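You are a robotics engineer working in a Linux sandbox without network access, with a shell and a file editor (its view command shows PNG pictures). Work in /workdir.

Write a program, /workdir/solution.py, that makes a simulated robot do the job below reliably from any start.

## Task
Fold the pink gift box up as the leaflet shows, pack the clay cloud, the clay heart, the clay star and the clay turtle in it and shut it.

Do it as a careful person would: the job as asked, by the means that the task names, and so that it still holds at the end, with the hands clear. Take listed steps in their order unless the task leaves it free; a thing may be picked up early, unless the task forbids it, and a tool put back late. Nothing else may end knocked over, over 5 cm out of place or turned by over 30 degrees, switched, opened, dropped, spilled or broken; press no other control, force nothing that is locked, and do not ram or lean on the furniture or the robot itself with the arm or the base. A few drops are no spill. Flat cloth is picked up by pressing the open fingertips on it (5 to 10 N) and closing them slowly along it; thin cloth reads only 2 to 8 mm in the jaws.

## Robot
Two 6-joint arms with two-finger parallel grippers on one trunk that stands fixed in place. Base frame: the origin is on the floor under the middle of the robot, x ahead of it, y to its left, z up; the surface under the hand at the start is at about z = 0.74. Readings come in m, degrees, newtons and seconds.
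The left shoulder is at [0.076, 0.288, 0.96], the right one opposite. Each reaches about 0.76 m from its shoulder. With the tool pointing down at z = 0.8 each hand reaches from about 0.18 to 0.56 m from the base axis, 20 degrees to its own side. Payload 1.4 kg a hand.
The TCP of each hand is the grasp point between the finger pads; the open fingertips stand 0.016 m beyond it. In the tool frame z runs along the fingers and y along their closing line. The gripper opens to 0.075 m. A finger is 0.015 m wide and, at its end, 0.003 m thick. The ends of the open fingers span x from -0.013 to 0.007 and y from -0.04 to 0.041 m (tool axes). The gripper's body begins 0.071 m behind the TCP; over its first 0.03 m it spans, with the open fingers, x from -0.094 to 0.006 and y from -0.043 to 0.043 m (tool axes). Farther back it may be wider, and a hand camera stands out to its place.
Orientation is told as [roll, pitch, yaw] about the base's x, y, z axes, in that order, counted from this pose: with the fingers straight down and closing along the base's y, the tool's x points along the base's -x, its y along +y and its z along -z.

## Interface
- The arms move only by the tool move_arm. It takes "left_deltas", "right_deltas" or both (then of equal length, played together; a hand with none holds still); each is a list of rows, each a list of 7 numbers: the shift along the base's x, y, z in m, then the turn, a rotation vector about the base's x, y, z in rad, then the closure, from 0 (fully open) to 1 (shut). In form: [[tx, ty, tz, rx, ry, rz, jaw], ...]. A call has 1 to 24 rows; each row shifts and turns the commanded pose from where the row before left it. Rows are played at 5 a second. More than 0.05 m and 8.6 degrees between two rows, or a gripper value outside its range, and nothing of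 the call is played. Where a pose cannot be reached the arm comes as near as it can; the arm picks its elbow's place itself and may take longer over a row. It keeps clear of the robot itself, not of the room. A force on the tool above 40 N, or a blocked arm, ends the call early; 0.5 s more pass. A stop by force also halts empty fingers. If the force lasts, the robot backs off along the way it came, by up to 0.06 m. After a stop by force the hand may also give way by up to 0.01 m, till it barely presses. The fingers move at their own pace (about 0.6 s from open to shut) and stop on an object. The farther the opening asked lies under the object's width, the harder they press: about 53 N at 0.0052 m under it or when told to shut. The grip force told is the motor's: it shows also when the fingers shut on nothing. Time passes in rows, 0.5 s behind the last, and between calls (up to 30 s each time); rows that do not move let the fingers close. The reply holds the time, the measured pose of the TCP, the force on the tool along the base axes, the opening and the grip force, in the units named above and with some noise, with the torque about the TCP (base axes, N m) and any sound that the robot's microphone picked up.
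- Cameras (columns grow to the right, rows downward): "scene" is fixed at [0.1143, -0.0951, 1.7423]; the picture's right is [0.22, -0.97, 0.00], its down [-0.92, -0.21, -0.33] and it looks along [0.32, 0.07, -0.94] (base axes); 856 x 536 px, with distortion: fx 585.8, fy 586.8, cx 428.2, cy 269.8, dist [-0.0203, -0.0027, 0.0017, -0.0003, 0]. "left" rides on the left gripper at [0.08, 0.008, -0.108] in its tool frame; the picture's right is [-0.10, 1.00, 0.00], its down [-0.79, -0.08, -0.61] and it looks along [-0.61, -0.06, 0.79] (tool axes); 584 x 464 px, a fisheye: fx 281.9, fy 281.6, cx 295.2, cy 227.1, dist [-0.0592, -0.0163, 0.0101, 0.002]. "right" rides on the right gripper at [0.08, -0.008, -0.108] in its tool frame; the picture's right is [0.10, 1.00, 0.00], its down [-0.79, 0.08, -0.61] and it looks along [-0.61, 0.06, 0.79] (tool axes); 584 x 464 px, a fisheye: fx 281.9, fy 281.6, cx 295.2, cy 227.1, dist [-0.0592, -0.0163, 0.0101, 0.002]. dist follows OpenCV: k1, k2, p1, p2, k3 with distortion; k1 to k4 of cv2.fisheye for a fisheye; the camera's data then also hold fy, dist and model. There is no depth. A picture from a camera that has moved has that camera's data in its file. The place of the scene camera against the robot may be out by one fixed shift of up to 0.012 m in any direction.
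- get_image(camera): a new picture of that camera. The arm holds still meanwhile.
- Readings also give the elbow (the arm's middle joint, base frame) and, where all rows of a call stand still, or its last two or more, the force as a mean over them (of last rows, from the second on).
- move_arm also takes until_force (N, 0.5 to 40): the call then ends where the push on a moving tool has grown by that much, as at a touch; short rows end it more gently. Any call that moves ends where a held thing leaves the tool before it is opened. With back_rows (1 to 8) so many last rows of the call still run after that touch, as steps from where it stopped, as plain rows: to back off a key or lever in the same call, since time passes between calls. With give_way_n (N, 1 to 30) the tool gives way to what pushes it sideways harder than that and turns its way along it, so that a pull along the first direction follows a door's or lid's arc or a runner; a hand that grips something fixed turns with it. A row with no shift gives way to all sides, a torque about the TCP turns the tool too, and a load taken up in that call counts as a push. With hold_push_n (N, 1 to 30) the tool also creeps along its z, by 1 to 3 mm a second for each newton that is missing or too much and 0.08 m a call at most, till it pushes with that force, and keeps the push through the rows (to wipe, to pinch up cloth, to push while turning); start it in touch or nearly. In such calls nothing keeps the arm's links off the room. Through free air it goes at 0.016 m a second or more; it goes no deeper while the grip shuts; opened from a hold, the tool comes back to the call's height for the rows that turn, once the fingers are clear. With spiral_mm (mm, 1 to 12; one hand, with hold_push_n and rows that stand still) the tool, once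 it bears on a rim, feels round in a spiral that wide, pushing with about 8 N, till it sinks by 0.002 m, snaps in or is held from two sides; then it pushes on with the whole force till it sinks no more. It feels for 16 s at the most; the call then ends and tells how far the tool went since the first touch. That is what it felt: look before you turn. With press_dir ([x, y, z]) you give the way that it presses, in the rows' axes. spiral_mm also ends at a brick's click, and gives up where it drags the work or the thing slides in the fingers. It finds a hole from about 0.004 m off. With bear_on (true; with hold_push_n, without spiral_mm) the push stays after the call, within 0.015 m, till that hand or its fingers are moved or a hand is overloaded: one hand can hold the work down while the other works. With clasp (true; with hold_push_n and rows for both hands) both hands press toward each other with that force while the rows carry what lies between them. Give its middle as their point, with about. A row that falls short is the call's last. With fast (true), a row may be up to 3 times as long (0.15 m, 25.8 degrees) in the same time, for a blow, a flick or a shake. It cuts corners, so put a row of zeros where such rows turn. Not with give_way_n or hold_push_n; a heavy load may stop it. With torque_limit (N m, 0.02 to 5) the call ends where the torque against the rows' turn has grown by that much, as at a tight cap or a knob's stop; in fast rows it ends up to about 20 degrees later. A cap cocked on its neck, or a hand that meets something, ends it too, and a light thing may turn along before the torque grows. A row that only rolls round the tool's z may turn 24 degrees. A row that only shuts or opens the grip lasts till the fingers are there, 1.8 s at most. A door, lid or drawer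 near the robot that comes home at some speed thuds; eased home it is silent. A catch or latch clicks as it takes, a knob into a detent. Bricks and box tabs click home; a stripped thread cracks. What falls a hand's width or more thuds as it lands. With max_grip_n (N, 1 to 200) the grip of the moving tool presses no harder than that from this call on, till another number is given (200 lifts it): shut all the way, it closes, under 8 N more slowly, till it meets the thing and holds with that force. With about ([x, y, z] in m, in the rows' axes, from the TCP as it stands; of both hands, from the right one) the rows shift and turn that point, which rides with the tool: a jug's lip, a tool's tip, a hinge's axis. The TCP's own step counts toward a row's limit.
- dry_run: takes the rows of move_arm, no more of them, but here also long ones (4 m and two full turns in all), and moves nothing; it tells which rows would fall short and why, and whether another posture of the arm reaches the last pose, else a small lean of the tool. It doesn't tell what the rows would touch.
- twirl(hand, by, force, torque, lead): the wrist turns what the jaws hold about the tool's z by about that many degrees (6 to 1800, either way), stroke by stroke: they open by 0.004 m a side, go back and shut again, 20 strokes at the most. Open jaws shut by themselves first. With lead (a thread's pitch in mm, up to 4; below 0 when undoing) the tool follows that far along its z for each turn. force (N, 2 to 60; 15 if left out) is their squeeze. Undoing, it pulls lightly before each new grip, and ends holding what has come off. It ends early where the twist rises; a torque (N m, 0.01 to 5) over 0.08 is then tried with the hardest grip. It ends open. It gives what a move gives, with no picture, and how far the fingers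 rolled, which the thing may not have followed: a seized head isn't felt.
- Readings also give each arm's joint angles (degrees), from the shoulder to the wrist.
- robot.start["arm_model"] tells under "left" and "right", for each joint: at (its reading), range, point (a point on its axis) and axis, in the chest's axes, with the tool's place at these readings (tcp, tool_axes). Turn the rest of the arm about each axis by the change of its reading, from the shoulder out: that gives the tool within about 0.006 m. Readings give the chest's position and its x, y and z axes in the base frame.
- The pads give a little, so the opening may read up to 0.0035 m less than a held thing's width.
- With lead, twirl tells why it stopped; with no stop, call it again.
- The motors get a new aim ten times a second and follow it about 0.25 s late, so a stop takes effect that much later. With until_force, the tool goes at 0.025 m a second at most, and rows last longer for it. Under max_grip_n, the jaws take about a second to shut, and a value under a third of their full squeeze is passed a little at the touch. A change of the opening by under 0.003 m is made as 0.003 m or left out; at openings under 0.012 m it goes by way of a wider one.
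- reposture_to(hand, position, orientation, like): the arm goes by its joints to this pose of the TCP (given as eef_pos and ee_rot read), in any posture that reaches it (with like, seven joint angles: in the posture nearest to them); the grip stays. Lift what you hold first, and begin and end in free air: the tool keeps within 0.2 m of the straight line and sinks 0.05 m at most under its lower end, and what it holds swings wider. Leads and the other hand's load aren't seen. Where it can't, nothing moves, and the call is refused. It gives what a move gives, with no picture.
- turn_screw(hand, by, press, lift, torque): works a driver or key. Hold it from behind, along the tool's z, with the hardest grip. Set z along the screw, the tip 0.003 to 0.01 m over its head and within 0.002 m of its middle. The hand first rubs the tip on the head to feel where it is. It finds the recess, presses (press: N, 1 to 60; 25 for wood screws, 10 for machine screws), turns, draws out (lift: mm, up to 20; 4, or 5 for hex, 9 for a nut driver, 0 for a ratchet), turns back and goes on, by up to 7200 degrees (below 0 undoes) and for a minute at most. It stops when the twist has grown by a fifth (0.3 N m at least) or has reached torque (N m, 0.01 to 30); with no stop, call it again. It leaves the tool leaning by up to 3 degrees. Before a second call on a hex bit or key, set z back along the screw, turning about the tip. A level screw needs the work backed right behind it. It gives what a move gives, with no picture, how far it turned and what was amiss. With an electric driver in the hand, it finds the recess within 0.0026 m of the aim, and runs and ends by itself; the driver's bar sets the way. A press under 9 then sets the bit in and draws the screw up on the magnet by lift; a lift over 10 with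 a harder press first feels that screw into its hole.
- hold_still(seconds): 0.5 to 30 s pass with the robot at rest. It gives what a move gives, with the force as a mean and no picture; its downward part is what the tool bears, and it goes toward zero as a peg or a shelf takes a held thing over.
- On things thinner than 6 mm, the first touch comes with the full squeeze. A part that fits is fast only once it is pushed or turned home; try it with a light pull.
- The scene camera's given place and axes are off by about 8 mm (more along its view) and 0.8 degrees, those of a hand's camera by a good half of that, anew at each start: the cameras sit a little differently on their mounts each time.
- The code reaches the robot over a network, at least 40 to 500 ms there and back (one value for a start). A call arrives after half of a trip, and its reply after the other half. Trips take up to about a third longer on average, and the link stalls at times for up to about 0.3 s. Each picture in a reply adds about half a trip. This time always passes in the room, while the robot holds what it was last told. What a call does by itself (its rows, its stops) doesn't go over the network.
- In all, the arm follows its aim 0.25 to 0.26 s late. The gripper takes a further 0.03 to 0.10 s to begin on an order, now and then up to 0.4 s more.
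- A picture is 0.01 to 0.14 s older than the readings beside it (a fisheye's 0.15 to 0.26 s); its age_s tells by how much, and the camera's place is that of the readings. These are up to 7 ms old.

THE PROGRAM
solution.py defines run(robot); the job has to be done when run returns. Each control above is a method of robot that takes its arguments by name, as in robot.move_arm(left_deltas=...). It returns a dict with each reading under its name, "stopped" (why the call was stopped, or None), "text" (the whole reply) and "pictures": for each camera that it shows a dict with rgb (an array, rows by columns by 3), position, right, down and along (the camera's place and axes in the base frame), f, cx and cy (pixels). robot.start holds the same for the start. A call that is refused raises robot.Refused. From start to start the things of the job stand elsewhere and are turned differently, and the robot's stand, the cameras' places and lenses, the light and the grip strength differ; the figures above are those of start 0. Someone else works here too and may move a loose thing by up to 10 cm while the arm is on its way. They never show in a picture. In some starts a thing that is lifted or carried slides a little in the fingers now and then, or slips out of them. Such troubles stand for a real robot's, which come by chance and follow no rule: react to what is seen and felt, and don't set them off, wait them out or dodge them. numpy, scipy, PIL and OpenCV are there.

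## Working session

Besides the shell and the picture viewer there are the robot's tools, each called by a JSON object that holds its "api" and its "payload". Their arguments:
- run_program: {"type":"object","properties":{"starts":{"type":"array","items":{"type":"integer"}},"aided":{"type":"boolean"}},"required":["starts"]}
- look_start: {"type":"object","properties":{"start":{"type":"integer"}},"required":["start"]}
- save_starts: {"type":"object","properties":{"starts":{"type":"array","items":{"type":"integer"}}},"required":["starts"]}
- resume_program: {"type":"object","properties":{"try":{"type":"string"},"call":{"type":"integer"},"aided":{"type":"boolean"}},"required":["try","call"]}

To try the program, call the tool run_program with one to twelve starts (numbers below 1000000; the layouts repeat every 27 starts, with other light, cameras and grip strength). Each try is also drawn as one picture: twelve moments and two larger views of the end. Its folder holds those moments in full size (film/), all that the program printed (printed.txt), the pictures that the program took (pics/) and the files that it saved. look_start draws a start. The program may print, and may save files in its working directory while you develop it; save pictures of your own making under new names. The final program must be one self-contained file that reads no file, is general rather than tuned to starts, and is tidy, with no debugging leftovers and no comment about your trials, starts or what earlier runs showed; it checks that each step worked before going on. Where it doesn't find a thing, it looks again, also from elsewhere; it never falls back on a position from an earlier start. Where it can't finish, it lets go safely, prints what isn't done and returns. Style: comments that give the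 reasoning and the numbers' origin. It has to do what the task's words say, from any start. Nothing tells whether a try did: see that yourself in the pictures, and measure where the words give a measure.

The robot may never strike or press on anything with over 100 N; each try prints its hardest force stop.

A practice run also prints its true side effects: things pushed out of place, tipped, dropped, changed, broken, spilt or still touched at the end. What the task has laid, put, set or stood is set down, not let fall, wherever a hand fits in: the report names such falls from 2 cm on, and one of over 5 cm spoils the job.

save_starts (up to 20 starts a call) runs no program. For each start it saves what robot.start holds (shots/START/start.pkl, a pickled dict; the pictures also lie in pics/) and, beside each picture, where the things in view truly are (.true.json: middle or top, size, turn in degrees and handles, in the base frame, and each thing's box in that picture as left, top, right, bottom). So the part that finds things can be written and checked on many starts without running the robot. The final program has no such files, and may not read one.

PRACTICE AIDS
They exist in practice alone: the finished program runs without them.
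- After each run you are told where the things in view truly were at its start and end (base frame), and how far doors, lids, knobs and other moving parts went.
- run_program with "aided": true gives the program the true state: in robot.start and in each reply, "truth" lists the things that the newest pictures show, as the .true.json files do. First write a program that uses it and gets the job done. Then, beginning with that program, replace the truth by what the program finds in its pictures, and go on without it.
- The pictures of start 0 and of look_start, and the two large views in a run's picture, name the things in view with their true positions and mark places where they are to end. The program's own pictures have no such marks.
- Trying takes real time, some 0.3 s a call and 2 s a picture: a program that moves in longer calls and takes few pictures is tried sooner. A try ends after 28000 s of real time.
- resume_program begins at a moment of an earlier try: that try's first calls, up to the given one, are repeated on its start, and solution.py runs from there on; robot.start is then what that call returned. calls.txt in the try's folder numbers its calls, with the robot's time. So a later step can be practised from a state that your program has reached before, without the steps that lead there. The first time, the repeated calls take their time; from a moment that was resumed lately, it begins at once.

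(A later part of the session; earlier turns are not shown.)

```bash
cd /workdir; cat src/g_job.py; cat dev/x_log.py; cat dev/build.sh
```

```text
# ---------------------------------------------------------------------------
# The figures, and the job as a whole
# ---------------------------------------------------------------------------
FIGURES = ("cloud", "heart", "star", "turtle")
YAWS = np.arange(0, 360, 15)
LOAD = [(0, 0, 0.004, 0.015)]  # a figure between the fingers, as a ball
# How far a hand may lean to get at a far figure, and how far short of its middle it may take it.
REACHES = [(lean, 0) for lean in (0, 12, 24, 33, 41, 48, 55)] + [(48, 0.006), (55, 0.006), (55, 0.012)]
FIGURE_GRIP = 12
WALLS = np.array([0.07, 0.072])  # half the room inside the box


def grasps(places, yaws, lean):
    """Poses that have the middle of the pads at a figure's flanks, and the fingers' lowest corner on the table."""
    sin, cos = sincos(yaws)
    behind = np.interp(lean, [0, 54], [0.011, -0.002]) * np.column_stack([cos, sin, 0 * sin])
    # From 50 degrees on the camera would lie lower than the fingertips.
    corners = (places - behind) * [1, 1, 0] + (TABLE + np.interp(lean, [49, 55], [0, 0.007])) * UP
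    return upright(corners, yaws, lean) @ shift([-0.006, 0, 0])


def raised(tool, height):
    """A hand that leans far is near the end of its reach, so it also draws back as it rises."""
    level = tool[..., :3, 2] * [1, 1, 0]
    return shift(height * (UP - level * np.interp(norm(level), [0.45, 0.7], [0, 0.7])[..., None])) @ tool


class Packer(Folder):
    def best_pose(self, arm, name, tools, opening, costs):
        """Of these poses at the table, the best one, and its score."""
        margins = np.min([self.margin(arm, raised(tools, height)) for height in (0.01, 0.07)]
                         + [(arm.spare(tools) + 2) / 15], 0)
        hand, figures, best = hand_balls(opening), self.figure_balls(name), (-np.inf, None)
        other = self.other(arm)
        parked = other.balls(other.solve(parking(other))[0])
        for index in np.argsort(np.where(margins > 0, costs - margins, np.inf))[:200]:
            if margins[index] <= 0 or margins[index] - costs[index] <= best[0]:
                break
            balls = arm.balls(arm.solve(tools[index])[0], hand)
            margin = min(margins[index], apart(balls, figures) / 0.008 + 0.5, apart(balls, parked) / 0.04 - 1.5,
                         (self.from_room(balls[:, :3]) - balls[:, 3]).min() / 0.02,
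                         self.card.clearance(balls[balls[:, 2] - balls[:, 3] > TABLE + 0.012]) / 0.009)
            if margin > 0 and margin - costs[index] > best[0]:
                best = margin - costs[index], tools[index]
        return best

    def plan_carry(self, name, spots, costs, arms):
        """A hand, a grasp, and where it sets the figure down; it leans alike both times, so the figure lands flat."""
        figure, plans = self.figures[name], []
        awkward = np.array([figure.awkwardness(yaw) for yaw in YAWS])
        places, yaws = np.repeat(spots, len(YAWS[::2]), 0), np.tile(YAWS[::2], len(spots))
        for arm, (lean, short) in itertools.product(arms, REACHES):
            turns = np.abs((YAWS - np.degrees(np.arctan2(*-arm.tool[1::-1, 0])) + 180) % 360 - 180) / 900
            tools = grasps(figure.place - short * unit(figure.place - arm.chain.foot - figure.place[2] * UP), YAWS, lean)
            first, grasp = self.best_pose(arm, name, tools, 0.07,
                                          awkward + turns + self.fickle * self.chance.random(len(YAWS)))
            if grasp is not None:
                second, down = self.best_pose(arm, name, grasps(places, yaws, lean), 0.048,
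                                              np.repeat(costs, len(YAWS[::2])))
                if down is not None:
                    plans.append((first + second - lean / 50 - short / 0.01, arm, grasp, down))
        if not plans:
            raise Trouble(f"no way to carry the {name}")
        return max(plans, key=lambda plan: plan[0])[1:]

    def carry(self, name, targets):
        """Takes a figure to the best of the spots that targets() gives with their costs."""
        def over(tool):
            """The camera is to see the figure from above, also when the hand leans."""
            return raised(tool, np.interp(tool[2, 2], [-1, -0.6], [0.05, 0.095]))

        arm, grasp, down = self.plan_carry(name, *targets(), self.arms)
        self.park(self.other(arm))
        for _ in range(4):
            self.travel(arm, over(grasp), 0.07)
            self.figures[name].spread = 0.05
            if name not in self.look(arm, strict=False):
                raise Trouble(f"the {name} is not where it was seen")
            arm, grasp, down = self.plan_carry(name, *targets(), [arm])
            if norm(gap(over(grasp), arm.tool) * [1, 1, 1, 0.03, 0.03, 0.03]) < 0.03:
                break
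        self.move({arm: Aim(raised(grasp, 0.022))}, rest=1)
        self.settle(arm, 0.002)
        self.touch_down(arm, grasp)
        self.taken.add(name)
        try:
            self.jaws(arm, 0, max_grip_n=FIGURE_GRIP)
            self.wait(0.7)
            self.check_figure(arm, name)
            self.move({arm: Aim(raised(grasp, 0.03))})
            self.check_figure(arm, name)
            inside = self.in_box(down[:3, 3])
            self.travel(arm, raised(down, 0.07 if inside else 0.03), load=LOAD)
            self.check_figure(arm, name)
            self.settle(arm, 0.003)
            self.touch_down(arm, shift(CARD * inside * UP) @ down)
            self.jaws(arm, min(OPEN, arm.opening + 0.014))
        finally:
            self.taken.discard(name)
            self.figures[name].place[:2], self.figures[name].spread = apply(arm.tool, TIP)[:2], 0.05
        self.move({arm: [Aim(raised(down, 0.025)), Aim(over(down))]})
        self.look(arm, strict=False)

    def touch_down(self, arm, tool):
        """The figures are domes, and are held only at their very foot; so the fingertips feel for the table."""
        self.move({arm: [Aim(raised(tool, 0.008)), Aim(tool), Aim(tool, -3 * UP)]}, step=0.008, rest=2)
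        self.move({arm: Aim(shift(min(0, arm.tool[2, 3] - tool[2, 3]) * UP) @ tool)})

    @staticmethod
    def check_figure(arm, name):
        if not 0.012 < arm.opening < 0.06:
            raise Trouble(f"the {name} is not in the {arm.name} hand")

    def in_box(self, place):
        return self.locked and (np.abs(apply(inverse(self.card.frame), place)[:2]) < WALLS).all()

    def put_aside(self, name):
        """The card needs the whole middle of the table. A hand takes the figure as far to the left as it can."""
        def targets():
            spots = np.array(list(itertools.product(np.arange(0.24, 0.5, 0.025), np.arange(
                self.left_end, self.figures[name].place[1] + 0.03, -0.025), [TABLE + FIGURE_HEIGHT / 2]))).reshape(-1, 3)
            others = cdist(spots, self.figure_balls(name)[:, :3]).min(1, initial=1)
            card = np.array([self.card.clearance(np.array([[*spot, 0]])) for spot in spots])
            spots = spots[(others > 0.07) & (card > 0.045) & (self.from_room(spots) > 0.055)]
            if not len(spots):
                raise Trouble(f"no free place for the {name}")
            # Short of the left end, any place will do from which the left hand can take it on.
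            onward = 4 * np.maximum(0, norm((spots - self.left.chain.foot)[:, :2]) - 0.42)
            there = spots[:, 1] > self.aside + 0.02
            return spots, np.where(there, 3 * (self.left_end - spots[:, 1]), 0.65 + onward) + spots[:, 0]

        self.carry(name, targets)

    def pack(self, name):
        shape = self.shape()
        corners = np.array([(x, y, FIGURE_HEIGHT / 2) for x in (-0.028, 0.03) for y in (-0.031, 0.031)])
        if not any(self.in_box(figure.place) for figure in self.figures.values()):
            arm = self.arms[int(self.figures[name].place[1] < 0)]
            ways = [Way(arm, upright(np.array([[0, -0.03, 0.01], [0, 0.03, 0.01], [0, 0, 0.09]]), yaw, lean), [shape] * 3,
                        0.045, ["floor"]) for yaw in range(0, 360, 30) for lean in (0, 12)]
            self.bring(self.choose(ways, slides=self.any_slides()))
        self.let_go()

        def targets():
            spots = np.array([corner + [x, y, 0] for corner in corners for x in (-0.007, 0, 0.007) for y in (-0.007, 0, 0.007)])
            spots = apply(self.card.frame, spots)
            others = cdist(spots, self.figure_balls(name)[:, :3]).min(1, initial=1)
            # The corners far from the hand are filled first, and well out, so that room is left for the rest.
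            costs = 2 * (spots - self.card.frame[:3, 3]) @ unit(self.figures[name].place - self.card.frame[:3, 3]) \
                - 12 * norm((spots - self.card.frame[:3, 3])[:, :2]) + 40 * np.maximum(0, 0.055 - others)
            return spots[others > 0.04], costs[others > 0.04]

        self.carry(name, targets)


class Job(Packer):
    def __init__(self, robot):
        super().__init__(robot)
        self.left_end = None  # as far to the left as the table is known to go

    def views(self, arm):
        """Poses from which a hand sees the table from several sides, and then whatever stands at its back."""
        s = arm.side
        return [upright([0.4, 0.12 * s, 0.93], 0, 20), upright([0.38, 0.13 * s, 0.85], -65 * s, 20),
                upright([0.4, 0.08 * s, 0.86], 0, 35, 90 * s), upright([0.4, 0.05 * s, 0.86], -20 * s, 0),
                upright([0.42, 0.08 * s, 0.98], 12 * s, 52), upright([0.42, 0.3 * s, 0.98], -8 * s, 52)]

    def survey(self):
        """Finds blank, figures and leaflet. The blank's known cut also shows how the arms' readings err."""
        self.park(*self.arms)
        pictures = [self.picture(None)]
        for arm in self.arms:
            for tool in self.views(arm):
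                self.travel(arm, tool, OPEN)
                pictures.append(self.picture(arm))
            self.park(arm)
            self.mount_camera(arm, [picture for picture in pictures if picture.arm is arm])
        self.find_blank(pictures[:2] + pictures[7:] + pictures[2:7])
        for picture in pictures:
            self.spot_figures(picture)
        self.bounds(self.find_leaflet(pictures))

    def bounds(self, printed):
        """Room and table go at least as far to the left as the things on it, and the leaflet's print."""
        seen = [figure.place[1] + 0.06 for figure in self.figures.values()]
        room = max(*seen, *printed[:, 1], self.card.rims()[:, 1].max() + 0.03)
        self.wall, self.left_end = max(self.wall, room), min(0.41, room - 0.06)
        self.aside = min(0.27, self.left_end - 0.09)

    def look_round(self):
        """After trouble: the card from the scene's camera and from both hands, and the figures anew."""
        self.park(*self.arms)
        for figure in self.figures.values():
            figure.spread = 0.05
        self.look(None, strict=False, far=0.24, turned=177)
        for arm in self.arms:
            for lean, yaw in ((25, -45), (10, -20), (20, 0)):
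                place = np.clip(self.card.frame[:3, 3] + [-0.03, 0.09 * arm.side, 0.2], [0.3, -0.25, 0], [0.46, 0.2, 1])
                with contextlib.suppress(Trouble):
                    self.travel(arm, upright(place, yaw * arm.side, lean), OPEN)
                    self.look(arm, far=0.24, turned=177)
                    break
            self.park(arm)

    def withdraw(self):
        """Takes the load off both hands, lowers the card or a figure to what is under it, and lets everything go."""
        holder, self.holder = self.holder, None
        for arm in sorted(self.arms, key=lambda arm: bool(holder) and arm is holder.arm):
            with contextlib.suppress(Trouble):
                self.move({arm: Aim(arm.tool, opening=arm.wanted_opening)})
                if holder and arm is holder.arm:
                    self.move({arm: Aim(self.card.frames[holder.wall] @ holder.grip)})
                elif arm.wanted_opening == 0 and arm.opening > 0.016:
                    self.move({arm: Aim(shift((TABLE - apply(arm.tool, TIP)[2]) * UP) @ arm.tool)}, until_force=8)
            with contextlib.suppress(Trouble):
                if apply(arm.tool, TIP)[2] < TABLE + 0.07 or self.card and self.card.clearance(arm.balls()) < 0.012:
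                    self.open_and_leave(arm)
                arm.rebase()

    def next_step(self):
        """What the card and the figures call for next, in the leaflet's order: its name, the deed, and its creases."""
        if self.card is None:
            return "finding the things", self.survey, []
        angles = self.card.angles
        if not self.taken and len(self.figures) < len(FIGURES):
            return "finding the figures", self.look_round, []
        if max(angles.values()) < 10:
            for name in sorted(self.figures, key=lambda name: -self.figures[name].place[1]):
                if self.figures[name].place[1] < self.aside:
                    return f"putting the {name} aside", lambda: self.put_aside(name), []
        if not self.locked:
            low, high = sorted(SIDES, key=angles.get)
            if angles[high] < 45:
                return "raising the first side", self.first_side, SIDES
            if angles[low] < 68:
                name = low if angles[high] >= 68 else high
                return f"raising the {name}", lambda: self.side(name), SIDES
            ears = [name for name in FOLDS if name.endswith("ear") and angles[name] < (77 if "back" in name else 66)]
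            if ears:
                return f"folding {len(ears)} ears", lambda: self.ears(ears), ears
            if angles["front"] < 20:
                return "raising the front", self.raise_front, ["front"]
            return "rolling the front over", self.front, ["front", "rim", "inner"]
        if not self.taken:
            if angles["back"] < 30:
                return "raising the back", self.back, ["back"]
            for name, least, top in (("left wing", 72, 143), ("right wing", 72, 143), ("flap", 76, 152)):
                if angles[name] < least:
                    return f"bending the {name}", lambda: self.lid_flap(name, top), [name]
            for name in sorted(self.figures, key=lambda name: self.figures[name].place[1]):
                if not self.in_box(self.figures[name].place):
                    return f"packing the {name}", lambda: self.pack(name), []
            self.taken = set(FIGURES)
        if angles["back"] + angles["lid"] < 172:
            return "shutting the lid", self.shut, ["back", "lid"]
        return None

    def work(self):
        """Does the job; gives the step that could not be done, if any."""
        tries = collections.Counter()
        while step := self.next_step():
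            name, deed, creases = step
            if tries[name] == 5:
                return name
            self.fickle = 0.12 * tries[name]
            tries[name] += 1
            try:
                deed()
            except Trouble as trouble:
                print(f"Trouble in {name}: {trouble}")
                self.withdraw()
                if self.card:
                    self.believe(self.card, 0.02, creases, 30)
                    with contextlib.suppress(Trouble):
                        self.look_round()
        return None


def run(robot):
    job = Job(robot)
    undone = job.work()
    job.withdraw()
    with contextlib.suppress(Trouble):
        job.park(*job.arms)
    print(f"Not done: {undone}, and what follows it." if undone else "The box is folded, packed and shut.")


# ---- development logging ----
import pickle, builtins, os, traceback, time
np.set_printoptions(suppress=True,linewidth=200,precision=3)
GUARD=globals().get('GUARD',True); LOG=globals().get('LOG','log.txt'); STOP=globals().get('STOP',None); RESUME=globals().get('RESUME',None); SAVE=globals().get('SAVE','')
def log(*a): builtins.print(*a,file=open(LOG,'a'))
def print(*a):
    log(*a)
    if LOG=='log.txt': builtins.print(' '.join(map(str,a))[:130])
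TRUE_={'front wall':'front','wall top':'rim','inner wall':'inner','back wall':'back','lid flap':'flap','left lid wing':'left wing','right lid wing':'right wing'}
def short(k): return ''.join(w[0] for w in k.split()) if ' ' in k else k
def parse(T):
    out={'angles':{},'figs':{}}
    for t in T or ():
        n=t['name']
        if n=='pink gift box': out['place']=np.array([*t['centre'][:2],(t['yaw']+270)%360-180]); out['tilt']=t['tilt']
        elif n.startswith('clay'): out['figs'][n[5:]]=np.array(t['centre'])
        elif 'now' in t: out['angles'][TRUE_.get(n[14:],n[14:])]=t['now']
    return out
class Counted:
    def __init__(s,robot,n=0): s.r=robot; s.n=n; s.start=robot.start; s.Refused=robot.Refused; s.clock=0; s.truth=None; s.moves=[]; s.job=None
    def __getattr__(s,k):
        def f(**kw):
            s.n+=1; r=getattr(s.r,k)(**kw); s.clock=r.get('clock',s.clock)
            if k=='get_image': s.truth=r.get('truth'); s.pic={a:b for a,b in r['pictures'][kw['camera']].items() if a!='rgb' or SAVE}
            elif k!='dry_run':
                ex={a:b for a,b in r.items() if not a.startswith(('left_','right_','chest','left joints','right joints')) and a not in('text','clock','truth','pictures','stops so far') and not a.startswith(('stopped in','head pan','hardest press')) and b}
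                if ex: log('   !!',s.n,str(ex)[:300])
                fr=[f.name for f in traceback.extract_stack()[:-1] if f.name not in('play','move','work','run','<lambda>','f','<module>')][-3:]
                s.moves.append(dict(n=s.n,clock=s.clock,by=fr,r={a:b for a,b in r.items() if a.startswith(('left_','right_'))},card=s.job.card and (s.job.card.frame,s.job.card.angles),aim={a.name:(a.aim.tool,a.force,a.point,a.wanted_opening,a.offsets) for a in s.job.arms}))
            return r
        return f
LOOKS=[]
_picture=Sight.picture
def picture(s,arm,pic=None):
    p=_picture(s,arm,pic); r=s.robot; p.truth=parse(r.truth)
    p.entry=dict(n=r.n,cam=arm.name if arm else 'scene',pic=r.pic,truth=p.truth,arms={a.name:(a.joints,a.goal,a.offsets,a.mount,a.opening,a.wanted_opening) for a in s.arms}); LOOKS.append(p.entry); return p
Sight.picture=picture
def errors(s,T):
    d=flat_place(s.card.frame)-T.get('place',flat_place(s.card.frame)); d[2]=(d[2]+180)%360-180
    return d,{k:s.card.angles[k]-v for k,v in T['angles'].items()}
_fit=Sight.fit; FITS=[]
def fit(s,*a): FITS.append(_fit(s,*a)); return FITS[-1]
Sight.fit=fit
_study=Sight.study
def study(s,p,**k):
    p.entry['prior']=(s.state.copy(),s.covariance.copy()); p.entry['held']=bool(s.holder); FITS.clear(); t=time.time(); ok=_study(s,p,**k); T=p.truth; d,da=errors(s,T); p.entry['post']=s.state.copy(); f=max(FITS,key=lambda f:f.score)
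    log('   look',s.robot.n,p.entry['cam'][0],'ok' if ok else 'BAD','%d/%d'%(f.right,f.wrong),*(['x%d'%len(FITS)] if len(FITS)>1 else []),(d*[1e3,1e3,1]).round().astype(int),*(['tilt',T['tilt']] if T.get('tilt',0)>1 else []),' '.join('%s=%.0f%+.0f'%(short(k),T['angles'][k],v) for k,v in da.items() if abs(v)>3.5))
    if GUARD and 'place' in T and T['tilt']<4 and (not ok or norm(d[:2])>.016 or abs(d[2])>5 or max(map(abs,da.values()),default=0)>15):
        log('   GUARD'); s.state,s.covariance=p.entry['prior']; s.state,s.covariance=s.reset(PLACE,T['place']*[1,1,np.pi/180],[.004,.004,.015])
        for k,v in T['angles'].items(): s.state,s.covariance=s.reset([3+FOLDS.index(k)],np.radians(v),.02)
        f=_fit(s,p,s.state,s.covariance); log('   refit %d/%d'%(f.right,f.wrong))
        if f.wrong<.4*f.right: s.state,s.covariance=f.state,f.covariance
        s.card=s.card_of(s.state,True); ok=True
        for a in s.arms: a.offsets=s.state[ERRORS[a.name]][:12].reshape(2,6).sum(0)
    return ok
Sight.study=study
_choose=Worker.choose
def choose(s,*a,**k):
    t=time.time(); p=_choose(s,*a,**k); w,h=p.way,p.helper
    log('   plan',getattr(w,'name',''),w.arm.name,flat_place(p.frame).round(2),'score %.2f'%p.score,h and (h.wall,round(h.cost,2)),'%.1fs'%(time.time()-t)); return p
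Worker.choose=choose
_allows=Worker.robot_allows
def allows(s,*a):
    ok=_allows(s,*a)
    if not ok: log('   refused by dry run')
    return ok
Worker.robot_allows=allows
_rebase=Arm.rebase
def rebase(s):
    miss=gap(s.chain.forward(s.goal)[0],s.reading)
    if norm(miss*[1,1,1,.2,.2,.2])>.008: log('   rebase',JOB.robot.n,s.name,(miss[:3]*1e3).round(),np.degrees(miss[3:]).round(1))
    _rebase(s)
Arm.rebase=rebase
_withdraw=Job.withdraw
def withdraw(s):
    e=sys.exc_info()
    if e[2]: log('   at',s.robot.n,[(f.name,f.lineno) for f in traceback.extract_tb(e[2])[1:]])
    _withdraw(s)
Job.withdraw=withdraw
import sys
_next=Job.next_step
def dump(s): pickle.dump(dict(looks=LOOKS,moves=s.robot.moves),open(SAVE+'log.pkl','wb'))
def next_step(s):
    step=_next(s); r=s.robot; T=parse(r.truth)
    if s.card:
        log('  state',flat_place(s.card.frame).round(3),' '.join('%s=%.0f'%(short(k),a) for k,a in s.card.angles.items() if abs(a)>3))
        if step and ('aside' in step[0] or 'pack' in step[0] or 'first' in step[0]):
            for e in LOOKS: T['figs'].update(e['truth']['figs'])
            log('  figs',' '.join('%s %s%s'%(k,(f.place[:2]*1e3).round().astype(int),((f.place-T['figs'].get(k,f.place))[:2]*1e3).round().astype(int)) for k,f in s.figures.items()))
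        if len(LOOKS)==13 and not RESUME: log('  survey',(errors(s,LOOKS[0]['truth'])[0]*[1e3,1e3,1]).round(),'leaflet',s.leaflet and (np.array([s.leaflet[1][0],[s.leaflet[1][0,0],s.leaflet[1][1,1]]])@s.leaflet[0]).ravel().round(2),'left_end %.2f'%s.left_end,[np.degrees(a.offsets).round(1).tolist() for a in s.arms])
    log('STEP',r.n,'t=%.0f'%r.clock,step and step[0]); dump(s)
    s.robot=None; pickle.dump(s,open(SAVE+'job%d.pkl'%r.n,'wb')) if not SAVE else None; s.robot=r
    if STOP and step and STOP(s,r,step[0]): return None
    return step
Job.next_step=next_step
class Loader(pickle.Unpickler):
    def find_class(s,m,n): return globals()[n] if n in('Job','Arm','Chain','Card','Figure','Way','Stance') else super().find_class(m,n)
def _reduce(s):
    return dict.fromkeys,([],),None
class Saver(pickle.Pickler):
    def persistent_id(s,o): return o.__name__ if isinstance(o,type) and o.__name__ in('Job','Arm','Chain','Card','Figure','Way','Stance') else None
Loader.persistent_load=lambda s,n: globals()[n]
_dump=pickle.dump
class pickle_:
    load=staticmethod(lambda f: Loader(f).load()); dump=staticmethod(lambda o,f: Saver(f).dump(o))
pickle=pickle_
_init=Job.__init__
def init(s,robot):
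    global RESUME
    if isinstance(RESUME,list):
        def dist(c):
            L=[m for m in pickle.load(open('/workdir/runs/%s/log.pkl'%c[0],'rb'))['moves'] if m['n']<=c[1]][-1]
            return abs(L['clock']-robot.start['clock'])/100+sum(norm(np.subtract(L['r'][k],robot.start[k])) for k in('left_eef_pos','right_eef_pos'))*10
        RESUME=min(RESUME,key=dist); log('resumed',RESUME)
    if RESUME:
        s.__dict__.update(pickle.load(open('/workdir/runs/%s/job%d.pkl'%RESUME,'rb')).__dict__); s.robot=Counted(robot,RESUME[1])
        for a in s.arms: a.command=a.reading; a.doubts=[1/2,1/3]
    else: _init(s,Counted(robot))
    s.robot.job=s; globals()['JOB']=s
Job.__init__=init
_run=run
def run(robot):
    try: _run(robot)
    except Exception: print(traceback.format_exc()[-1200:])
    dump(JOB)
#!/bin/sh
# build.sh [python line with dev settings]   |   build.sh final
cd /workdir; cat src/[a-g]_*.py > solution.py
[ "$1" = final ] || { echo "$1" >> solution.py; cat dev/x_log.py >> solution.py; }
python3 -m py_compile solution.py
```

```bash
cd /workdir; cat src/d_sight.py
```

```text
# ---------------------------------------------------------------------------
# Seeing. One Kalman filter holds the card's place and creases together with
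# the errors of the arms' readings and of the cameras' places. It is fed with
# the edges of the pink card, which each picture is searched for near where
# the filter expects them.
# ---------------------------------------------------------------------------
PLACE, CREASES = slice(0, 3), slice(3, 17)
TILT = slice(59, 62)  # a hand that holds the light card may lift and tip it a little
# For each hand: lasting errors of the joints, errors of this posture only, and the camera's mount.
ERRORS = {"left": slice(17, 35), "right": slice(35, 53), "scene": slice(53, 59)}
POSTURE = np.radians([0.12, 0.15, 0.15, 0.35, 0.35, 0.35])
HAND_SPREAD = [*np.radians([1.8, 1.2, 1.2, 3.3, 3, 3]), *POSTURE, *[0.0013] * 3, *[0.006] * 3]
SPREAD = np.array([0.015, 0.015, 0.07, *[0.004] * 14, *HAND_SPREAD * 2, *[0.008] * 3, *[0.014] * 3, *[1e-4] * 3])
FIGURE_HEIGHT = 0.018


def lineage(name):
    return [name] + lineage(PANELS[name].parent) if name else []


CARRIED_BY = np.array([[fold in lineage(name) for fold in FOLDS] for name in NAMES])


def sample(image, pixels, outside):
    return cv2.remap(image.astype("float32"), pixels.astype("float32"), None, cv2.INTER_LINEAR, borderValue=outside)


def twists(axes, pivots):
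    """For turns about these axes: the turn, and the speed of the point at the origin."""
    return np.hstack([axes, np.cross(pivots, axes)])


class Picture(View):
    """A picture sorted into pink, unknown (the robot is in the way) and the rest."""

    def __init__(self, picture, arm, blockers):
        super().__init__(picture)
        self.arm, self.joints = arm, arm and arm.joints
        self.errors = ERRORS[arm.name if arm else "scene"]
        rgb = cv2.GaussianBlur(self.rgb.astype("float32"), (0, 0), 0.8)
        self.magenta = rgb @ np.float32([1, -2, 1])
        red, green, blue = np.moveaxis(np.log(rgb + 4), -1, 0)
        # A colour cast trades red for blue, so their sum tells the card (0.39) from the table (0) in any light.
        vivid = np.ptp(rgb, axis=-1) > 14
        self.colours = {"heart": vivid & (red - green > 0.95), "star": vivid & (green - blue > 0.65) & (red > green),
                        "turtle": vivid & (green - red > 0.2) & (green - blue > 0.2),
                        "cloud": vivid & (blue - red > 0.1) & (green - blue < 0.1)}
        self.pink = vivid & (red + blue - 2 * green > 0.22) & (red - green > 0.18) & ~self.colours["heart"]
        bright = rgb.max(-1)
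        coloured = self.pink | np.any(list(self.colours.values()), 0)
        self.dark = (bright < 0.36 * np.percentile(bright, 88)) & ~coloured
        arms = np.zeros(bright.shape, "uint8")
        for *place, radius in moved(blockers, inverse(self.frame)):
            if place[2] > 0.03:
                size = (radius + 0.012) * self.focal[0] / (norm(place) if self.fisheye else place[2])
                cv2.circle(arms, tuple(map(int, self.project(np.array(place)))), int(size), 1, -1)
        self.unknown = self.dark | (arms > 0) & ~coloured

    def fingertips(self, expected):
        """The pixels of the two open fingertips: the top of the black that rises from below."""
        found = []
        for centre in expected:
            steps = np.arange(-30, 30, 0.25)
            patch = sample(self.rgb[..., 0], centre + np.stack(np.meshgrid(steps, steps), -1), 0)
            parts = ndimage.label(patch < np.percentile(patch, [2, 70]).mean())[0]
            rows, columns = np.nonzero(parts == np.bincount(parts[-1], parts[-1] > 0).argmax())
            found.append(centre + [steps[columns[rows < rows.min() + 8]].mean(), steps[rows.min()]])
        return np.array(found)


class Edges:
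    """Where a picture should show pink card end: against the room, or at a cut edge, which shows grey."""

    def __init__(self, card, camera, picture):
        eye, frames = camera[:3, 3], card.onto[EDGE_PANEL]
        face = CARD * (apply(card.into, eye)[EDGE_PANEL, 2] > CARD / 2)
        local = EDGE_POINT + np.where(EDGE_CUT, face, CARD / 2)[:, None] * UP
        points = np.einsum("nij,nj->ni", frames[:, :3, :3], local) + frames[:, :3, 3]
        normals = np.einsum("nij,nj->ni", frames[:, :3, :3], EDGE_NORMAL)
        rays, far = unit(points - eye), norm(points - eye)
        tangents = np.cross(frames[:, :3, 2], normals)
        across = unit(np.cross(tangents, rays))
        across *= np.sign(dot(across, normals))[:, None]
        points = points + across * (CARD / 2 * ~EDGE_CUT)[:, None]  # a crease is round

        def pixels(points):
            return picture.project(apply(inverse(camera), points))

        centres = pixels(points)
        outward = unit(pixels(points + 1e-4 * tangents) - centres + 1e-9)[:, ::-1] * [1, -1]
        scale = dot(pixels(points + 1e-4 * across) - centres, outward) / 1e-4  # pixels for each m
        outward, scale = outward * np.sign(scale)[:, None], np.abs(scale) + 1e-6
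        aside = across * (0.003 + 2.5 / scale.clip(100))[:, None]
        inside, outside = card.ranges(eye, points - aside), card.ranges(eye, points + aside)
        grey = CARD * np.maximum(0, -dot(normals, rays)) * EDGE_CUT * scale
        shown = ((card.ranges(eye, points) > 1 - 0.004 / far) & (inside < np.inf) & ((outside == np.inf) | (grey > 1.6))
                 & ((points - eye) @ camera[:3, 2] > 0.25 * far)
                 & (centres > 2).all(1) & (centres < np.array(picture.pink.shape[::-1]) - 3).all(1))
        self.picture, self.panels, self.free = picture, EDGE_PANEL[shown], outside[shown] == np.inf
        self.centres, self.outward, self.scale, self.grey = centres[shown], outward[shown], scale[shown], grey[shown]
        self.levers = np.hstack([np.cross(points, across), across])[shown] * self.scale[:, None]

    def along(self, image, steps, outside=0):
        return sample(image, self.centres[:, None] + steps[..., None] * self.outward[:, None], outside)

    def find(self, widths):
        """For each point, how many pixels farther out the likeliest end of pink lies; nan if there is none."""
        picture, most = self.picture, int(2.5 * widths.max()) + 2
        steps = np.arange(-most, most + 1.0)
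        drop = self.along(picture.magenta, steps - 1) - self.along(picture.magenta, steps + 1)
        share = drop / np.maximum(self.along(picture.magenta, steps - 2.5), 15)
        beyond = steps + self.grey[:, None] + 4
        fits = ((drop >= np.maximum(np.roll(drop, 1, 1), np.roll(drop, -1, 1))) & (share > 0.2)
                & (self.along(picture.pink, steps - 2.5) > 0.6) & (self.along(picture.unknown, beyond, 1) < 0.4)
                & ((self.along(picture.pink, beyond) < 0.4) | ~self.free[:, None]))
        scores = fits * np.minimum(share, 0.45) * np.exp(-0.5 * (steps / widths[:, None]) ** 2)
        rows, best = np.arange(len(scores)), scores[:, 1:-1].argmax(1) + 1
        before, peak, after = (drop[rows, best + k] for k in (-1, 0, 1))
        fine = np.clip(0.5 * (before - after) / (before - 2 * peak + after - 1e-6), -0.5, 0.5)
        return np.where(scores[rows, best] > 0.01, steps[best] + fine, np.nan)

    def verdict(self):
        """How many points the picture bears out, and how many it belies."""
        slack = 2.5 + 0.0015 * self.scale
        steps = np.column_stack([-slack, slack + self.grey + 1])
        pink = self.along(self.picture.pink, steps) > 0.5
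        known = self.along(self.picture.unknown, steps, 1) < 0.5
        met = np.abs(self.find(np.full(len(slack), 2.5))) < slack
        wrong = known[:, 0] & ~pink[:, 0] | self.free & pink[:, 1]
        lineless = ~self.free & pink.all(1) & (self.grey > 2.5)
        return met.sum(), (wrong & ~met).sum() + 0.5 * (lineless & ~met).sum()


class Figure:
    """A clay figure as seen: its middle, the ground that it covers around that, and how unsure its place is."""
    radius = 0.024

    def __init__(self, place, ground, spread):
        self.place, self.ground, self.spread = place, ground, spread

    def awkwardness(self, yaw):
        """For jaws that close across this yaw: it is best to take it where it is narrow and its flanks are parallel."""
        along, across = (self.ground @ about(UP, yaw))[:, :2].T
        widths = [np.ptp(across[np.abs(along - middle) < 0.004]) if (np.abs(along - middle) < 0.004).any() else 0
                  for middle in (-0.005, 0.005)]
        return (max(widths) + abs(widths[0] - widths[1])) / 0.1


Fit = collections.namedtuple("Fit", "score right wrong state covariance")


class Sight(Rig):
    def __init__(self, robot):
        super().__init__(robot)
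        self.state, self.covariance = np.zeros(len(SPREAD)), np.diag(SPREAD ** 2)
        self.card = None
        self.figures = {}
        self.taken = set()  # names of the figures that are in a hand or packed, and not looked for
        self.leaflet = None
        self.wall = 0.45  # the table's left end may stand at a wall; the left arm's foot needs this much room
        self.holder = None  # how a hand holds the card by a wall, if one does

    @staticmethod
    def card_of(state, flat=False):
        height, *tilt = state[TILT] * (not flat)
        frame = pose(turn([*tilt, 0]) @ about(UP, np.degrees(state[2])), [*state[:2], TABLE + height])
        return Card(frame, dict(zip(FOLDS, np.degrees(state[CREASES]))))

    def camera(self, picture, state=None):
        """The camera's true pose, and how it moves with each of its errors."""
        errors = (self.state if state is None else state)[picture.errors]
        if picture.arm:
            chain = picture.arm.chain
            tool, points, axes = chain.forward(picture.joints + errors[:6] + errors[6:12])
            moves = [twists(axes, np.array([chain.foot, *points, points[3]]))] * 2
            # The fingertips are seen, so the camera's mount can only be turned about them.
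            pivot, mount = tool @ shift(TIP), shift(-TIP) @ picture.arm.mount
        else:
            pivot, mount, moves = picture.frame, np.eye(4), []
        axes = pivot[:3, :3].T
        moves += [np.hstack([0 * axes, axes]), twists(axes, pivot[:3, 3])]
        return pivot @ pose(turn(errors[-3:]), errors[-6:-3]) @ mount, np.vstack(moves)

    def fit(self, picture, mean, covariance):
        """Iterated Kalman update; the search for edges narrows from round to round."""
        state, prior = mean.copy(), np.linalg.inv(covariance)
        for number in range(10):
            card, (camera, moves) = self.card_of(state), self.camera(picture, state)
            edges = Edges(card, camera, picture)
            if len(edges.panels) < 5:
                return Fit(0, 0, 0, mean, covariance)
            hinges = np.array([card.axes(name) for name in FOLDS])
            slopes = np.zeros((len(edges.panels), len(state)))
            shifts, turns = edges.levers[:, 3:], edges.levers @ twists(np.eye(3), card.frame[:3, 3]).T
            slopes[:, PLACE] = np.column_stack([shifts[:, :2], turns[:, 2]])
            slopes[:, TILT] = np.column_stack([shifts[:, 2], turns[:, :2]])
            slopes[:, CREASES] = edges.levers @ twists(-hinges[:, :3, 1], hinges[:, :3, 3]).T * CARRIED_BY[edges.panels]
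            slopes[:, picture.errors] = -edges.levers @ moves.T
            widths = np.clip(np.sqrt(dot(slopes @ covariance, slopes)).clip(max=22) * 1.3 * 0.68 ** number, 1.6, None)
            misses = edges.find(widths)
            found, misses, step = np.isfinite(misses), np.nan_to_num(misses), 0 * state
            # Neighbouring points share their errors, so each counts as three times as unsure as it is.
            noise = 9 * (0.6 ** 2 + (0.0006 * edges.scale) ** 2) + widths ** 2
            for _ in range(4):
                weights = found / noise / (1 + ((misses - slopes @ step) / widths) ** 2) ** 2
                information = prior + slopes.T * weights @ slopes
                step = np.linalg.solve(information, slopes.T @ (weights * misses) + prior @ (mean - state))
            state = state + step
        right, wrong = Edges(self.card_of(state), self.camera(picture, state)[0], picture).verdict()
        return Fit(right - 2 * wrong, right, wrong, state, np.linalg.inv(information))

    def reset(self, index, value, spread, state=None, covariance=None):
        """The filter's state with some of its parts known anew."""
        state = (self.state if state is None else state).copy()
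        covariance = (self.covariance if covariance is None else covariance).copy()
        index = np.arange(len(state))[index]
        covariance[index], covariance[:, index] = 0, 0
        state[index], covariance[index, index] = value, np.square(spread)
        return state, covariance

    def seeds(self, pictures, around, far, turned):
        """The few places within this distance and turn that put most of the card on pink."""
        shape = Card(np.eye(4), self.card.angles if self.card else None)
        points = np.vstack([apply(shape.frames[name], 0.8 * panel.rim[::2] + 0.2 * panel.rim.mean(0))
                            for name, panel in PANELS.items()])
        steps = np.linspace(-far, far, 25)
        places = around + np.array(list(itertools.product(steps, steps, np.arange(-turned, turned + 1, 6))))
        scores = np.zeros(len(places))
        for picture in pictures:
            worth = cv2.GaussianBlur(np.where(picture.pink, 1.0, -1.5 * ~picture.unknown), (0, 0), 4)
            frames = inverse(self.camera(picture)[0]) @ place_at(*places.T)
            for part in np.array_split(np.arange(len(places)), 1 + len(places) // 3000):
                scores[part] += sample(worth, picture.project(apply(frames[part], points)), 0).sum(1)
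        found = []
        for _ in range(3):
            found.append(places[scores.argmax()])
            scores[norm((places - found[-1]) / [0.03, 0.03, 15]) < 1] = -np.inf
        return [place * [1, 1, np.pi / 180] for place in found]

    @staticmethod
    def good(fit):
        return fit.wrong <= 0.16 * fit.right + 2

    def study(self, picture, far=0.12, turned=30):
        """Fits the card to a picture; tells whether it is there as believed, or within this distance and turn."""
        if picture.arm:
            self.state, self.covariance = self.reset(picture.errors.start + np.arange(6, 12), 0, POSTURE)
        self.state, self.covariance = self.reset(TILT, 0, [0.005, 0.05, 0.05] if self.holder else 1e-4)
        best = self.fit_creases(picture, self.state, self.covariance)
        if not self.good(best):
            fits = [self.fit_creases(picture, *self.reset(PLACE, seed, [0.012, 0.012, 0.07]))
                    for seed in self.seeds([picture], flat_place(self.card.frame), far, turned)]
            best = max([fit for fit in fits if fit.right > 45] + [best], key=lambda fit: fit.score)
        if self.good(best):
            self.state, self.covariance = best.state, best.covariance
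            self.card = self.card_of(self.state, flat=True)
        for arm in self.arms:
            arm.offsets = self.state[ERRORS[arm.name]][:12].reshape(2, 6).sum(0)
        return self.good(best)

    def fit_creases(self, picture, *prior):
        """Like fit, but a crease that is all but unknown is tried at several angles."""
        best = self.fit(picture, *prior)
        for index in np.flatnonzero(np.diag(prior[1])[CREASES] > np.radians(20) ** 2) + CREASES.start:
            fits = [self.fit(picture, *self.reset([index], angle, 0.2, *prior))
                    for angle in np.radians(np.arange(0, 101, 20))]
            scores = [fit.score for fit in fits]
            if np.ptp(scores) > 12 and max(scores) > best.score:
                best = fits[np.argmax(scores)]
                prior = self.reset([index], best.state[index], 0.15, *prior)
        return best

    def believe(self, card, spread=0.003, loose=(), doubt=7):
        """After a deed: the card should now be like this, give or take this far, and some degrees in changed creases."""
        self.state[PLACE] = flat_place(card.frame) * [1, 1, np.pi / 180]
        self.covariance[PLACE, PLACE] += np.diag([1, 1, 60]) * spread ** 2
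        for index, name in enumerate(FOLDS, CREASES.start):
            if name in loose or abs(card.angles[name] - self.card.angles[name]) > 0.5:
                self.state, self.covariance = self.reset([index], np.radians(card.angles[name]), np.radians(doubt))
            elif card.angles[name] > 5:
                self.covariance[index, index] += np.radians(0.7) ** 2
        self.card = self.card_of(self.state, flat=True)

    def picture(self, arm, picture=None):
        name = arm.name if arm else "scene"
        if picture is None:
            if arm:
                self.wait(0.5)  # a hand's picture is a quarter of a second old
            picture = self.robot.get_image(camera=name)["pictures"][name]
        return Picture(picture, arm, np.vstack([other.balls() for other in self.arms if other is not arm]))

    def look(self, arm, strict=True, **search):
        """Looks with a hand's camera, or with the scene's; gives the names of the figures seen."""
        picture = self.picture(arm)
        self.believe(self.card, 0.001)
        found, seen = self.study(picture, **search), self.spot_figures(picture)
        if strict and not found:
            raise Trouble("the card does not look as it should")
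        return seen

    def mount_camera(self, arm, pictures):
        """Shifts the camera's mount till the open fingertips are where the pictures show them."""
        tips = TIP + np.array([[0.006, side * (arm.opening / 2 + 0.0025), 0] for side in (1, -1)])
        expected = pictures[0].project(apply(inverse(arm.mount), tips))
        pixels = np.median([picture.fingertips(expected) for picture in pictures], 0)
        rays = pictures[0].rays(pixels) @ arm.mount[:3, :3].T
        across = np.eye(3) - rays[:, :, None] * rays[:, None]
        place = np.linalg.solve(across.sum(0), np.einsum("kij,kj->i", across, tips))
        if norm(place - arm.mount[:3, 3]) < 0.025:
            arm.mount = pose(arm.mount[:3, :3], place)

    def fit_all(self, pictures, state):
        """Learns anew from these pictures; gives their score, how many of them fit, and the filter's state."""
        covariance, fits = np.diag(SPREAD ** 2), []
        for picture in pictures:
            if picture.arm:
                state, covariance = self.reset(picture.errors.start + np.arange(6, 12), 0, POSTURE, state, covariance)
            fit = self.fit(picture, state, covariance)
            if self.good(fit):
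                state, covariance = fit.state, fit.covariance
                fits.append(fit)
        return sum(fit.score for fit in fits), len(fits), state, covariance

    def find_blank(self, pictures):
        """Searches the table for the flat blank, and learns the arms' errors from its known cut."""
        outcomes, seeds = [], []
        for x, y, heading in self.seeds(pictures[:3], np.array([0.4, 0, 0]), 0.24, 177):
            # Turned end for end about a point 0.07 m toward the lid, the blank covers nearly the same ground.
            seeds += [(x, y, heading), (x + 0.14 * np.cos(heading), y + 0.14 * np.sin(heading), heading + np.pi)]
        for seed in seeds:
            outcomes.append(self.fit_all(pictures, self.reset(PLACE, seed, 0, 0 * SPREAD)[0]))
            if outcomes[-1][1] == len(pictures):
                break
        score, count, state, covariance = max(outcomes, key=lambda outcome: outcome[0])
        if count < 0.7 * len(pictures) or score < 300:
            raise Trouble("the flat blank is not to be seen")
        state[2] = (state[2] + np.pi) % (2 * np.pi) - np.pi
        self.state, self.covariance, self.card = state, covariance, self.card_of(state)
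        for arm in self.arms:
            arm.offsets = state[ERRORS[arm.name]][:6].copy()

    def spot_figures(self, picture):
        """Notes the figures that this picture shows better than they were known, or elsewhere; gives their names."""
        camera, seen = self.camera(picture)[0], []

        def on_table(pixels):
            rays = picture.rays(pixels) @ camera[:3, :3].T
            far = (TABLE + FIGURE_HEIGHT / 2 + 0.001 - camera[2, 3]) / np.minimum(rays[:, 2], -1e-3)
            return camera[:3, 3] + far[:, None] * rays, far, rays

        for name, mask in picture.colours.items():
            parts = ndimage.label(ndimage.binary_closing(mask, iterations=2))[0]
            sizes = np.bincount(parts.ravel())
            for part in np.argsort(-sizes[1:])[:4] + 1 if name not in self.taken else ():
                blob = parts == part
                pixels = np.argwhere(blob)[:, ::-1]
                (place,), (far,), (ray,) = on_table([pixels.mean(0)])
                # From above a figure covers some 10 square cm, from the side 5.
                area = len(pixels) * (far / picture.focal[0]) ** 2
                if len(pixels) < 14 or not 2e-4 < area < 25e-4 or not (0.1 < place[0] < 0.9 and abs(place[1]) < 0.7):
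                    continue
                ring = ndimage.binary_dilation(blob, iterations=4) & ~ndimage.binary_dilation(blob)
                hidden = picture.dark[ring].mean() > 0.08 or area < 4.5e-4 or blob[[0, -1]].any() or blob[:, [0, -1]].any()
                spread = 0.001 + 0.012 * far / ray[2] ** 2 + 0.012 * hidden
                known = self.figures.get(name)
                if not known or spread < 1.3 * known.spread or norm(place - known.place) > 2 * (spread + known.spread):
                    self.figures[name] = Figure(place, on_table(pixels)[0] - place, spread)
                seen.append(name)
                break
        return seen

    def find_leaflet(self, pictures):
        """Triangulates its print, and gives those points. It stands like a tent, 0.4 m wide; it counts as a block."""
        sift, features, points = cv2.SIFT_create(contrastThreshold=0.02), [], [np.zeros((0, 3))]
        for picture in pictures:
            mask = ~ndimage.binary_dilation(ndimage.binary_opening(picture.unknown, iterations=3), iterations=5)
            spots, marks = sift.detectAndCompute(cv2.cvtColor(picture.rgb, cv2.COLOR_RGB2GRAY), mask.astype("uint8"))
            if len(spots) > 10:
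                camera = self.camera(picture)[0]
                features.append((camera[:3, 3], picture.rays([spot.pt for spot in spots]) @ camera[:3, :3].T, marks))
        for (a, rays, marks), (b, others, more) in itertools.combinations(features, 2):
            # Only rays that lie in one plane with both cameras can meet.
            unlike = cdist(marks, more) + 1e4 * (np.abs(unit(np.cross(b - a, rays)) @ others.T) > 0.02)
            first, second = np.sort(unlike, 1)[:, :2].T
            matched = (first < 0.7 * second) & (first < 230)
            rays, others = rays[matched], others[unlike.argmin(1)[matched]]
            normals = np.cross(rays, others)
            far = dot(np.cross(b - a, others), normals) / (dot(normals, normals) + 1e-12)
            points.append((a + far[:, None] * rays)[(far > 0.1) & (norm(normals) > 0.15)])
        points = np.vstack(points)
        points = points[((points > [0.36, -0.8, TABLE + 0.02]) & (points < [1.15, 0.8, TABLE + 0.3])).all(1)]
        chance, best = np.random.default_rng(0), np.zeros((0, 3))
        for _ in range(400 * (len(points) > 20)):
            a, b, c = points[chance.choice(len(points), 3, replace=False)]
            normal = unit(np.cross(b - a, c - a) + 1e-12)
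            near = points[(np.abs((points - a) @ normal) < 0.012) & (norm(points - a) < 0.45)]
            if abs(normal[2]) < 0.6 and len(near) > len(best):
                best = near
        best = best[(cdist(best, best) < 0.05).sum(1) > 3]
        if len(best) < 20:
            return best[:0]
        normal = np.linalg.svd(best - best.mean(0), full_matrices=False)[2][2]
        normal *= -np.sign(normal[2])  # the board leans back
        axes = np.array([unit(normal[:2]), unit(normal[1::-1] * [-1, 1])])
        foot = (best.mean(0) @ normal - TABLE * normal[2]) / norm(normal[:2])
        along = best[:, :2] @ axes[1]
        offsets = along - along[:, None]
        fitting = (offsets >= 0) & (offsets < 0.43)
        printed = fitting[fitting.sum(1).argmax()]
        low, high = along[printed].min(), along[printed].max()
        rim = max(0.015, 0.4 - (high - low))
        self.leaflet = axes, np.array([[foot - 0.005, low - rim], [foot + 0.17, high + rim]])
        return best[printed]

    def from_room(self, points):
        """How far these points are from the wall and from the leaflet, which is 0.29 m high."""
        if self.leaflet is None:
            beside = 0.52 - points[..., 0]  # till it is found, keep to the near half of the table
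        else:
            axes, (low, high) = self.leaflet
            local = points[..., :2] @ axes.T
            beside = norm(np.maximum(np.maximum(low - local, local - high), 0))
        return np.minimum(np.maximum(beside, points[..., 2] - TABLE - 0.29), self.wall - points[..., 1])
```

```bash
cd /workdir; cat dev/rl.py; cat dev/ed.py; cat dev/kin.sh dev/tj.sh; cat runs/040*/log.txt; ls runs | tail -12
```

```text
# helpers for real-run logs
import pickle,sys,time,types,glob
for f in sorted(glob.glob('/workdir/src/[a-g]_*.py')): exec(compile(open(f).read(),f,'exec'))
np.set_printoptions(suppress=True,linewidth=200,precision=2)
class Loader(pickle.Unpickler):
    def persistent_load(s,n): return globals()[n]
def load(p): return Loader(open(p,'rb')).load()
def rundir(r): return r if r.startswith('/') else '/workdir/runs/'+r
def logs(r):
    L=load(rundir(r)+'/log.pkl'); F=sorted(glob.glob(rundir(r)+'/pics/*.png'),key=lambda p:int(p.split('/')[-1].split('_')[0]))
    for e,f in zip(L['looks'][::-1],F[::-1]): e['file']=f
    return L
def start(r): return pickle.load(open('/workdir/shots/%d/start.pkl'%(int(r.split('start' if 'start' in r else 'tw')[1])%27),'rb'))
def job(r,n=None):
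    ns=sorted(int(p.split('job')[-1][:-4]) for p in glob.glob(rundir(r)+'/job*.pkl')); n=max(k for k in ns if n is None or k<=n)
    return load(rundir(r)+'/job%d.pkl'%n)
def pic(S,r,e):
    for a in S.arms: a.joints,a.goal,a.offsets,mount,a.opening,a.wanted_opening=e['arms'][a.name]
    p=dict(e['pic'])
    if 'rgb' not in p: p['rgb']=cv2.imread(e['file'])[...,::-1].copy()
    P=Picture(p,{'left':S.left,'right':S.right}.get(e['cam']),np.vstack([a.balls() for a in S.arms if a.name!=e['cam']])); P.entry=e; return P
def draw(S,p,state=None,tag=''):
    state=S.state if state is None else state
    im=p.rgb[...,::-1].copy(); e=Edges(S.card_of(state),S.camera(p,state)[0],p)
    if len(e.panels):
        m=e.find(np.full(len(e.panels),2.5))
        for c,f,x in zip(e.centres,e.free,m): cv2.circle(im,tuple((c*16).astype(int)),18,((0,200,0) if f else (255,128,0)) if abs(x)<2.5 else (0,0,255),-1,cv2.LINE_AA,4)
    im=cv2.resize(im,(584,464)); cv2.putText(im,'%d %s'%(p.entry['n'],tag),(4,18),0,.6,(0,255,255),2); return im
def sheet(ims,path='/workdir/pics/a.jpg',cols=3,scale=1):
    ims=ims+[0*ims[0]]*(-len(ims)%cols); im=np.vstack([np.hstack(ims[i:i+cols]) for i in range(0,len(ims),cols)]); cv2.imwrite(path,cv2.resize(im,None,fx=scale,fy=scale,interpolation=cv2.INTER_AREA))
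def show(r,ns,scale=.8,cols=3):
    L=logs(r); ims=[]
    for e in L['looks']:
        if e['n'] in ns:
            S=job(r,max(e['n'],60)) if not r.startswith('/') else Job(types.SimpleNamespace(start=start(r))); p=pic(S,r,e)
            for a in S.arms: a.mount=e['arms'][a.name][3]
            ims.append(draw(S,p,e.get('post',S.state)))
    sheet(ims,scale=scale,cols=cols)
def moves(r,a,b,hand):
    for m in logs(r)['moves']:
        if a<=m['n']<=b:
            R=m['r']; T,F,pt,op,off=m['aim'][hand]; q=np.radians(R[hand+'_joint angles'] if hand+'_joint angles' in R else R[hand+'_joints'])[Chain.REAL]
            ch=Chain(start(r)['arm_model'][hand],np.array(start(r)['chest position'])); tool=pose(Rotation.from_euler('xyz',R[hand+'_ee_rot'],degrees=True).as_matrix()@TOOL_DOWN,R[hand+'_eef_pos']); tool=ch.forward(ch.solve(tool)[0]+off)[0]
            print(m['n'],'/'.join(m['by'][-2:]),'tip',((apply(tool,TIP)-[0,0,TABLE])*1e3).round(),'off',((apply(tool,TIP)-apply(T,TIP))*1e3).round(),'z',tool[:3,2],'q',np.degrees(q).round(),'F',F.round(),R[hand+'_contact_force'],'op %.1f'%(R[hand+'_opening']*1e3),'g',R[hand+'_gripper_force'])
def edit(p,*pairs):
    p='/workdir/'+p; s=open(p).read()
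    for a,b in pairs:
        if isinstance(a,tuple): i=s.index(a[0]); j=s.index(a[1],i) if a[1] else len(s); s=s[:i]+b+s[j:]; continue
        assert s.count(a)==1,(p,a,s.count(a)); s=s.replace(a,b)
    open(p,'w').write(s)
A,B,C,D,E,F,G=['src/%s.py'%n for n in ('a_base','b_card','c_arm','d_sight','e_work','f_steps','g_job')]
#!/bin/sh
cd /workdir; S="$1"; shift; for n in $S; do echo $n; done | xargs -P 2 -I{} sh -c "timeout 400 python3 dev/kin.py {} $* 2>&1 | tail -12" | sort -n
#!/bin/sh
# tj.sh "starts" opts : twin runs, two at a time
cd /workdir; S="$1"; shift; for n in $S; do echo $n; done | xargs -P 2 -I{} sh -c "timeout 540 python dev/tj.py {} $* > /tmp/o{}.txt 2>&1; cat /tmp/o{}.txt | tail -5"
resumed ('039_start5', 158)
  state [  0.373   0.045 -12.991] 
  figs heart [267 417][0 0] star [412 410][0 0] turtle [340 403][0 0] cloud [483 327][0 0]
STEP 158 t=0 raising the first side
   plan  left [  0.37   0.04 -12.99] score 0.92 (None, 0.06) 1.6s
   rebase 160 left [5. 3. 8.] [ 0.  -1.1  0. ]
   look 163 r ok 131/0 [1 0 0] 
   look 167 l ok 103/0 [ 2 -1  0] 
Trouble in raising the first side: the left side has slipped off the finger
   at 171 [('first_side', 1533), ('lift_edge', 1512)]
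   look 182 s ok 32/0 x13 [4 0 0] rs=0-8
   look 185 l ok 182/0 [ 2 -2  0] 
   look 189 r ok 192/0 [ 3 -1  0] 
  state [  0.37    0.038 -12.88 ] 
  figs heart [266 408][ 6 -6] star [418 405][ 1 -8] turtle [342 398][ 0 -5] cloud [485 322][ 1 -5]
STEP 190 t=347 raising the first side
   plan  left [  0.37   0.04 -12.88] score 0.66 (None, 0.11) 1.7s
   look 195 r ok 115/3 [ 2 -1  0] 
   !! 196 {'stopped': 'stopped in row 9 (right hand): the arm was blocked (hand on something outside); the commanded pose is now the measured one'}
Trouble in raising the first side: stopped in row 9 (right hand): the arm was blocked (hand on something outside); the commanded pose is now the measured one
   at 196 [('first_side', 1530), ('press', 1407), ('move', 561), ('play', 589)]
   rebase 201 right [ -9. -11. -12.] [-2.3  1.9 -0.1]
   look 203 s ok 32/0 x13 [5 0 0] rs=0-6
   look 206 l ok 181/0 [ 3 -2 -1] 
   look 210 r ok 193/0 [ 3 -2  0] 
  state [  0.363   0.032 -12.391] 
  figs heart [267 409][ 7 -5] star [412 405][-5 -8] turtle [342 398][ 0 -5] cloud [485 322][ 1 -5]
STEP 211 t=386 raising the first side
   plan  left [  0.36   0.03 -12.39] score 0.66 (None, 0.11) 1.9s
   look 216 r ok 110/3 [ 3 -1  0] 
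   !! 217 {'stopped': 'stopped in row 9 (right hand): the arm was blocked (hand on something outside); the commanded pose is now the measured one'}
Trouble in raising the first side: stopped in row 9 (right hand): the arm was blocked (hand on something outside); the commanded pose is now the measured one
   at 217 [('first_side', 1530), ('press', 1407), ('move', 561), ('play', 589)]
   rebase 218 left [ 9. -2. -0.] [ 0.  -0.1 -0.6]
   rebase 222 right [ -8.  -9. -10.] [-2.4  2.  -0.4]
   look 225 s ok 31/0 x13 [5 1 0] rs=0-6
   rebase 226 left [ 9. -3. -0.] [-0.3  0.1 -1.1]
   look 228 l ok 177/0 [ 4 -2  0] 
   rebase 229 left [11. -3.  0.] [-0.3 -0.4 -0.5]
   look 232 r ok 193/1 [ 4 -1  0] 
  state [  0.358   0.028 -12.039] 
  figs heart [266 410][ 6 -4] star [412 405][-5 -8] turtle [342 398][ 0 -5] cloud [485 322][ 1 -5]
STEP 233 t=426 raising the first side
The box is folded, packed and shut.
038_start11
038_start14
038_start22
038_start26
038_start5
039_start0
039_start11
039_start14
039_start19
039_start26
039_start5
040_start5
```

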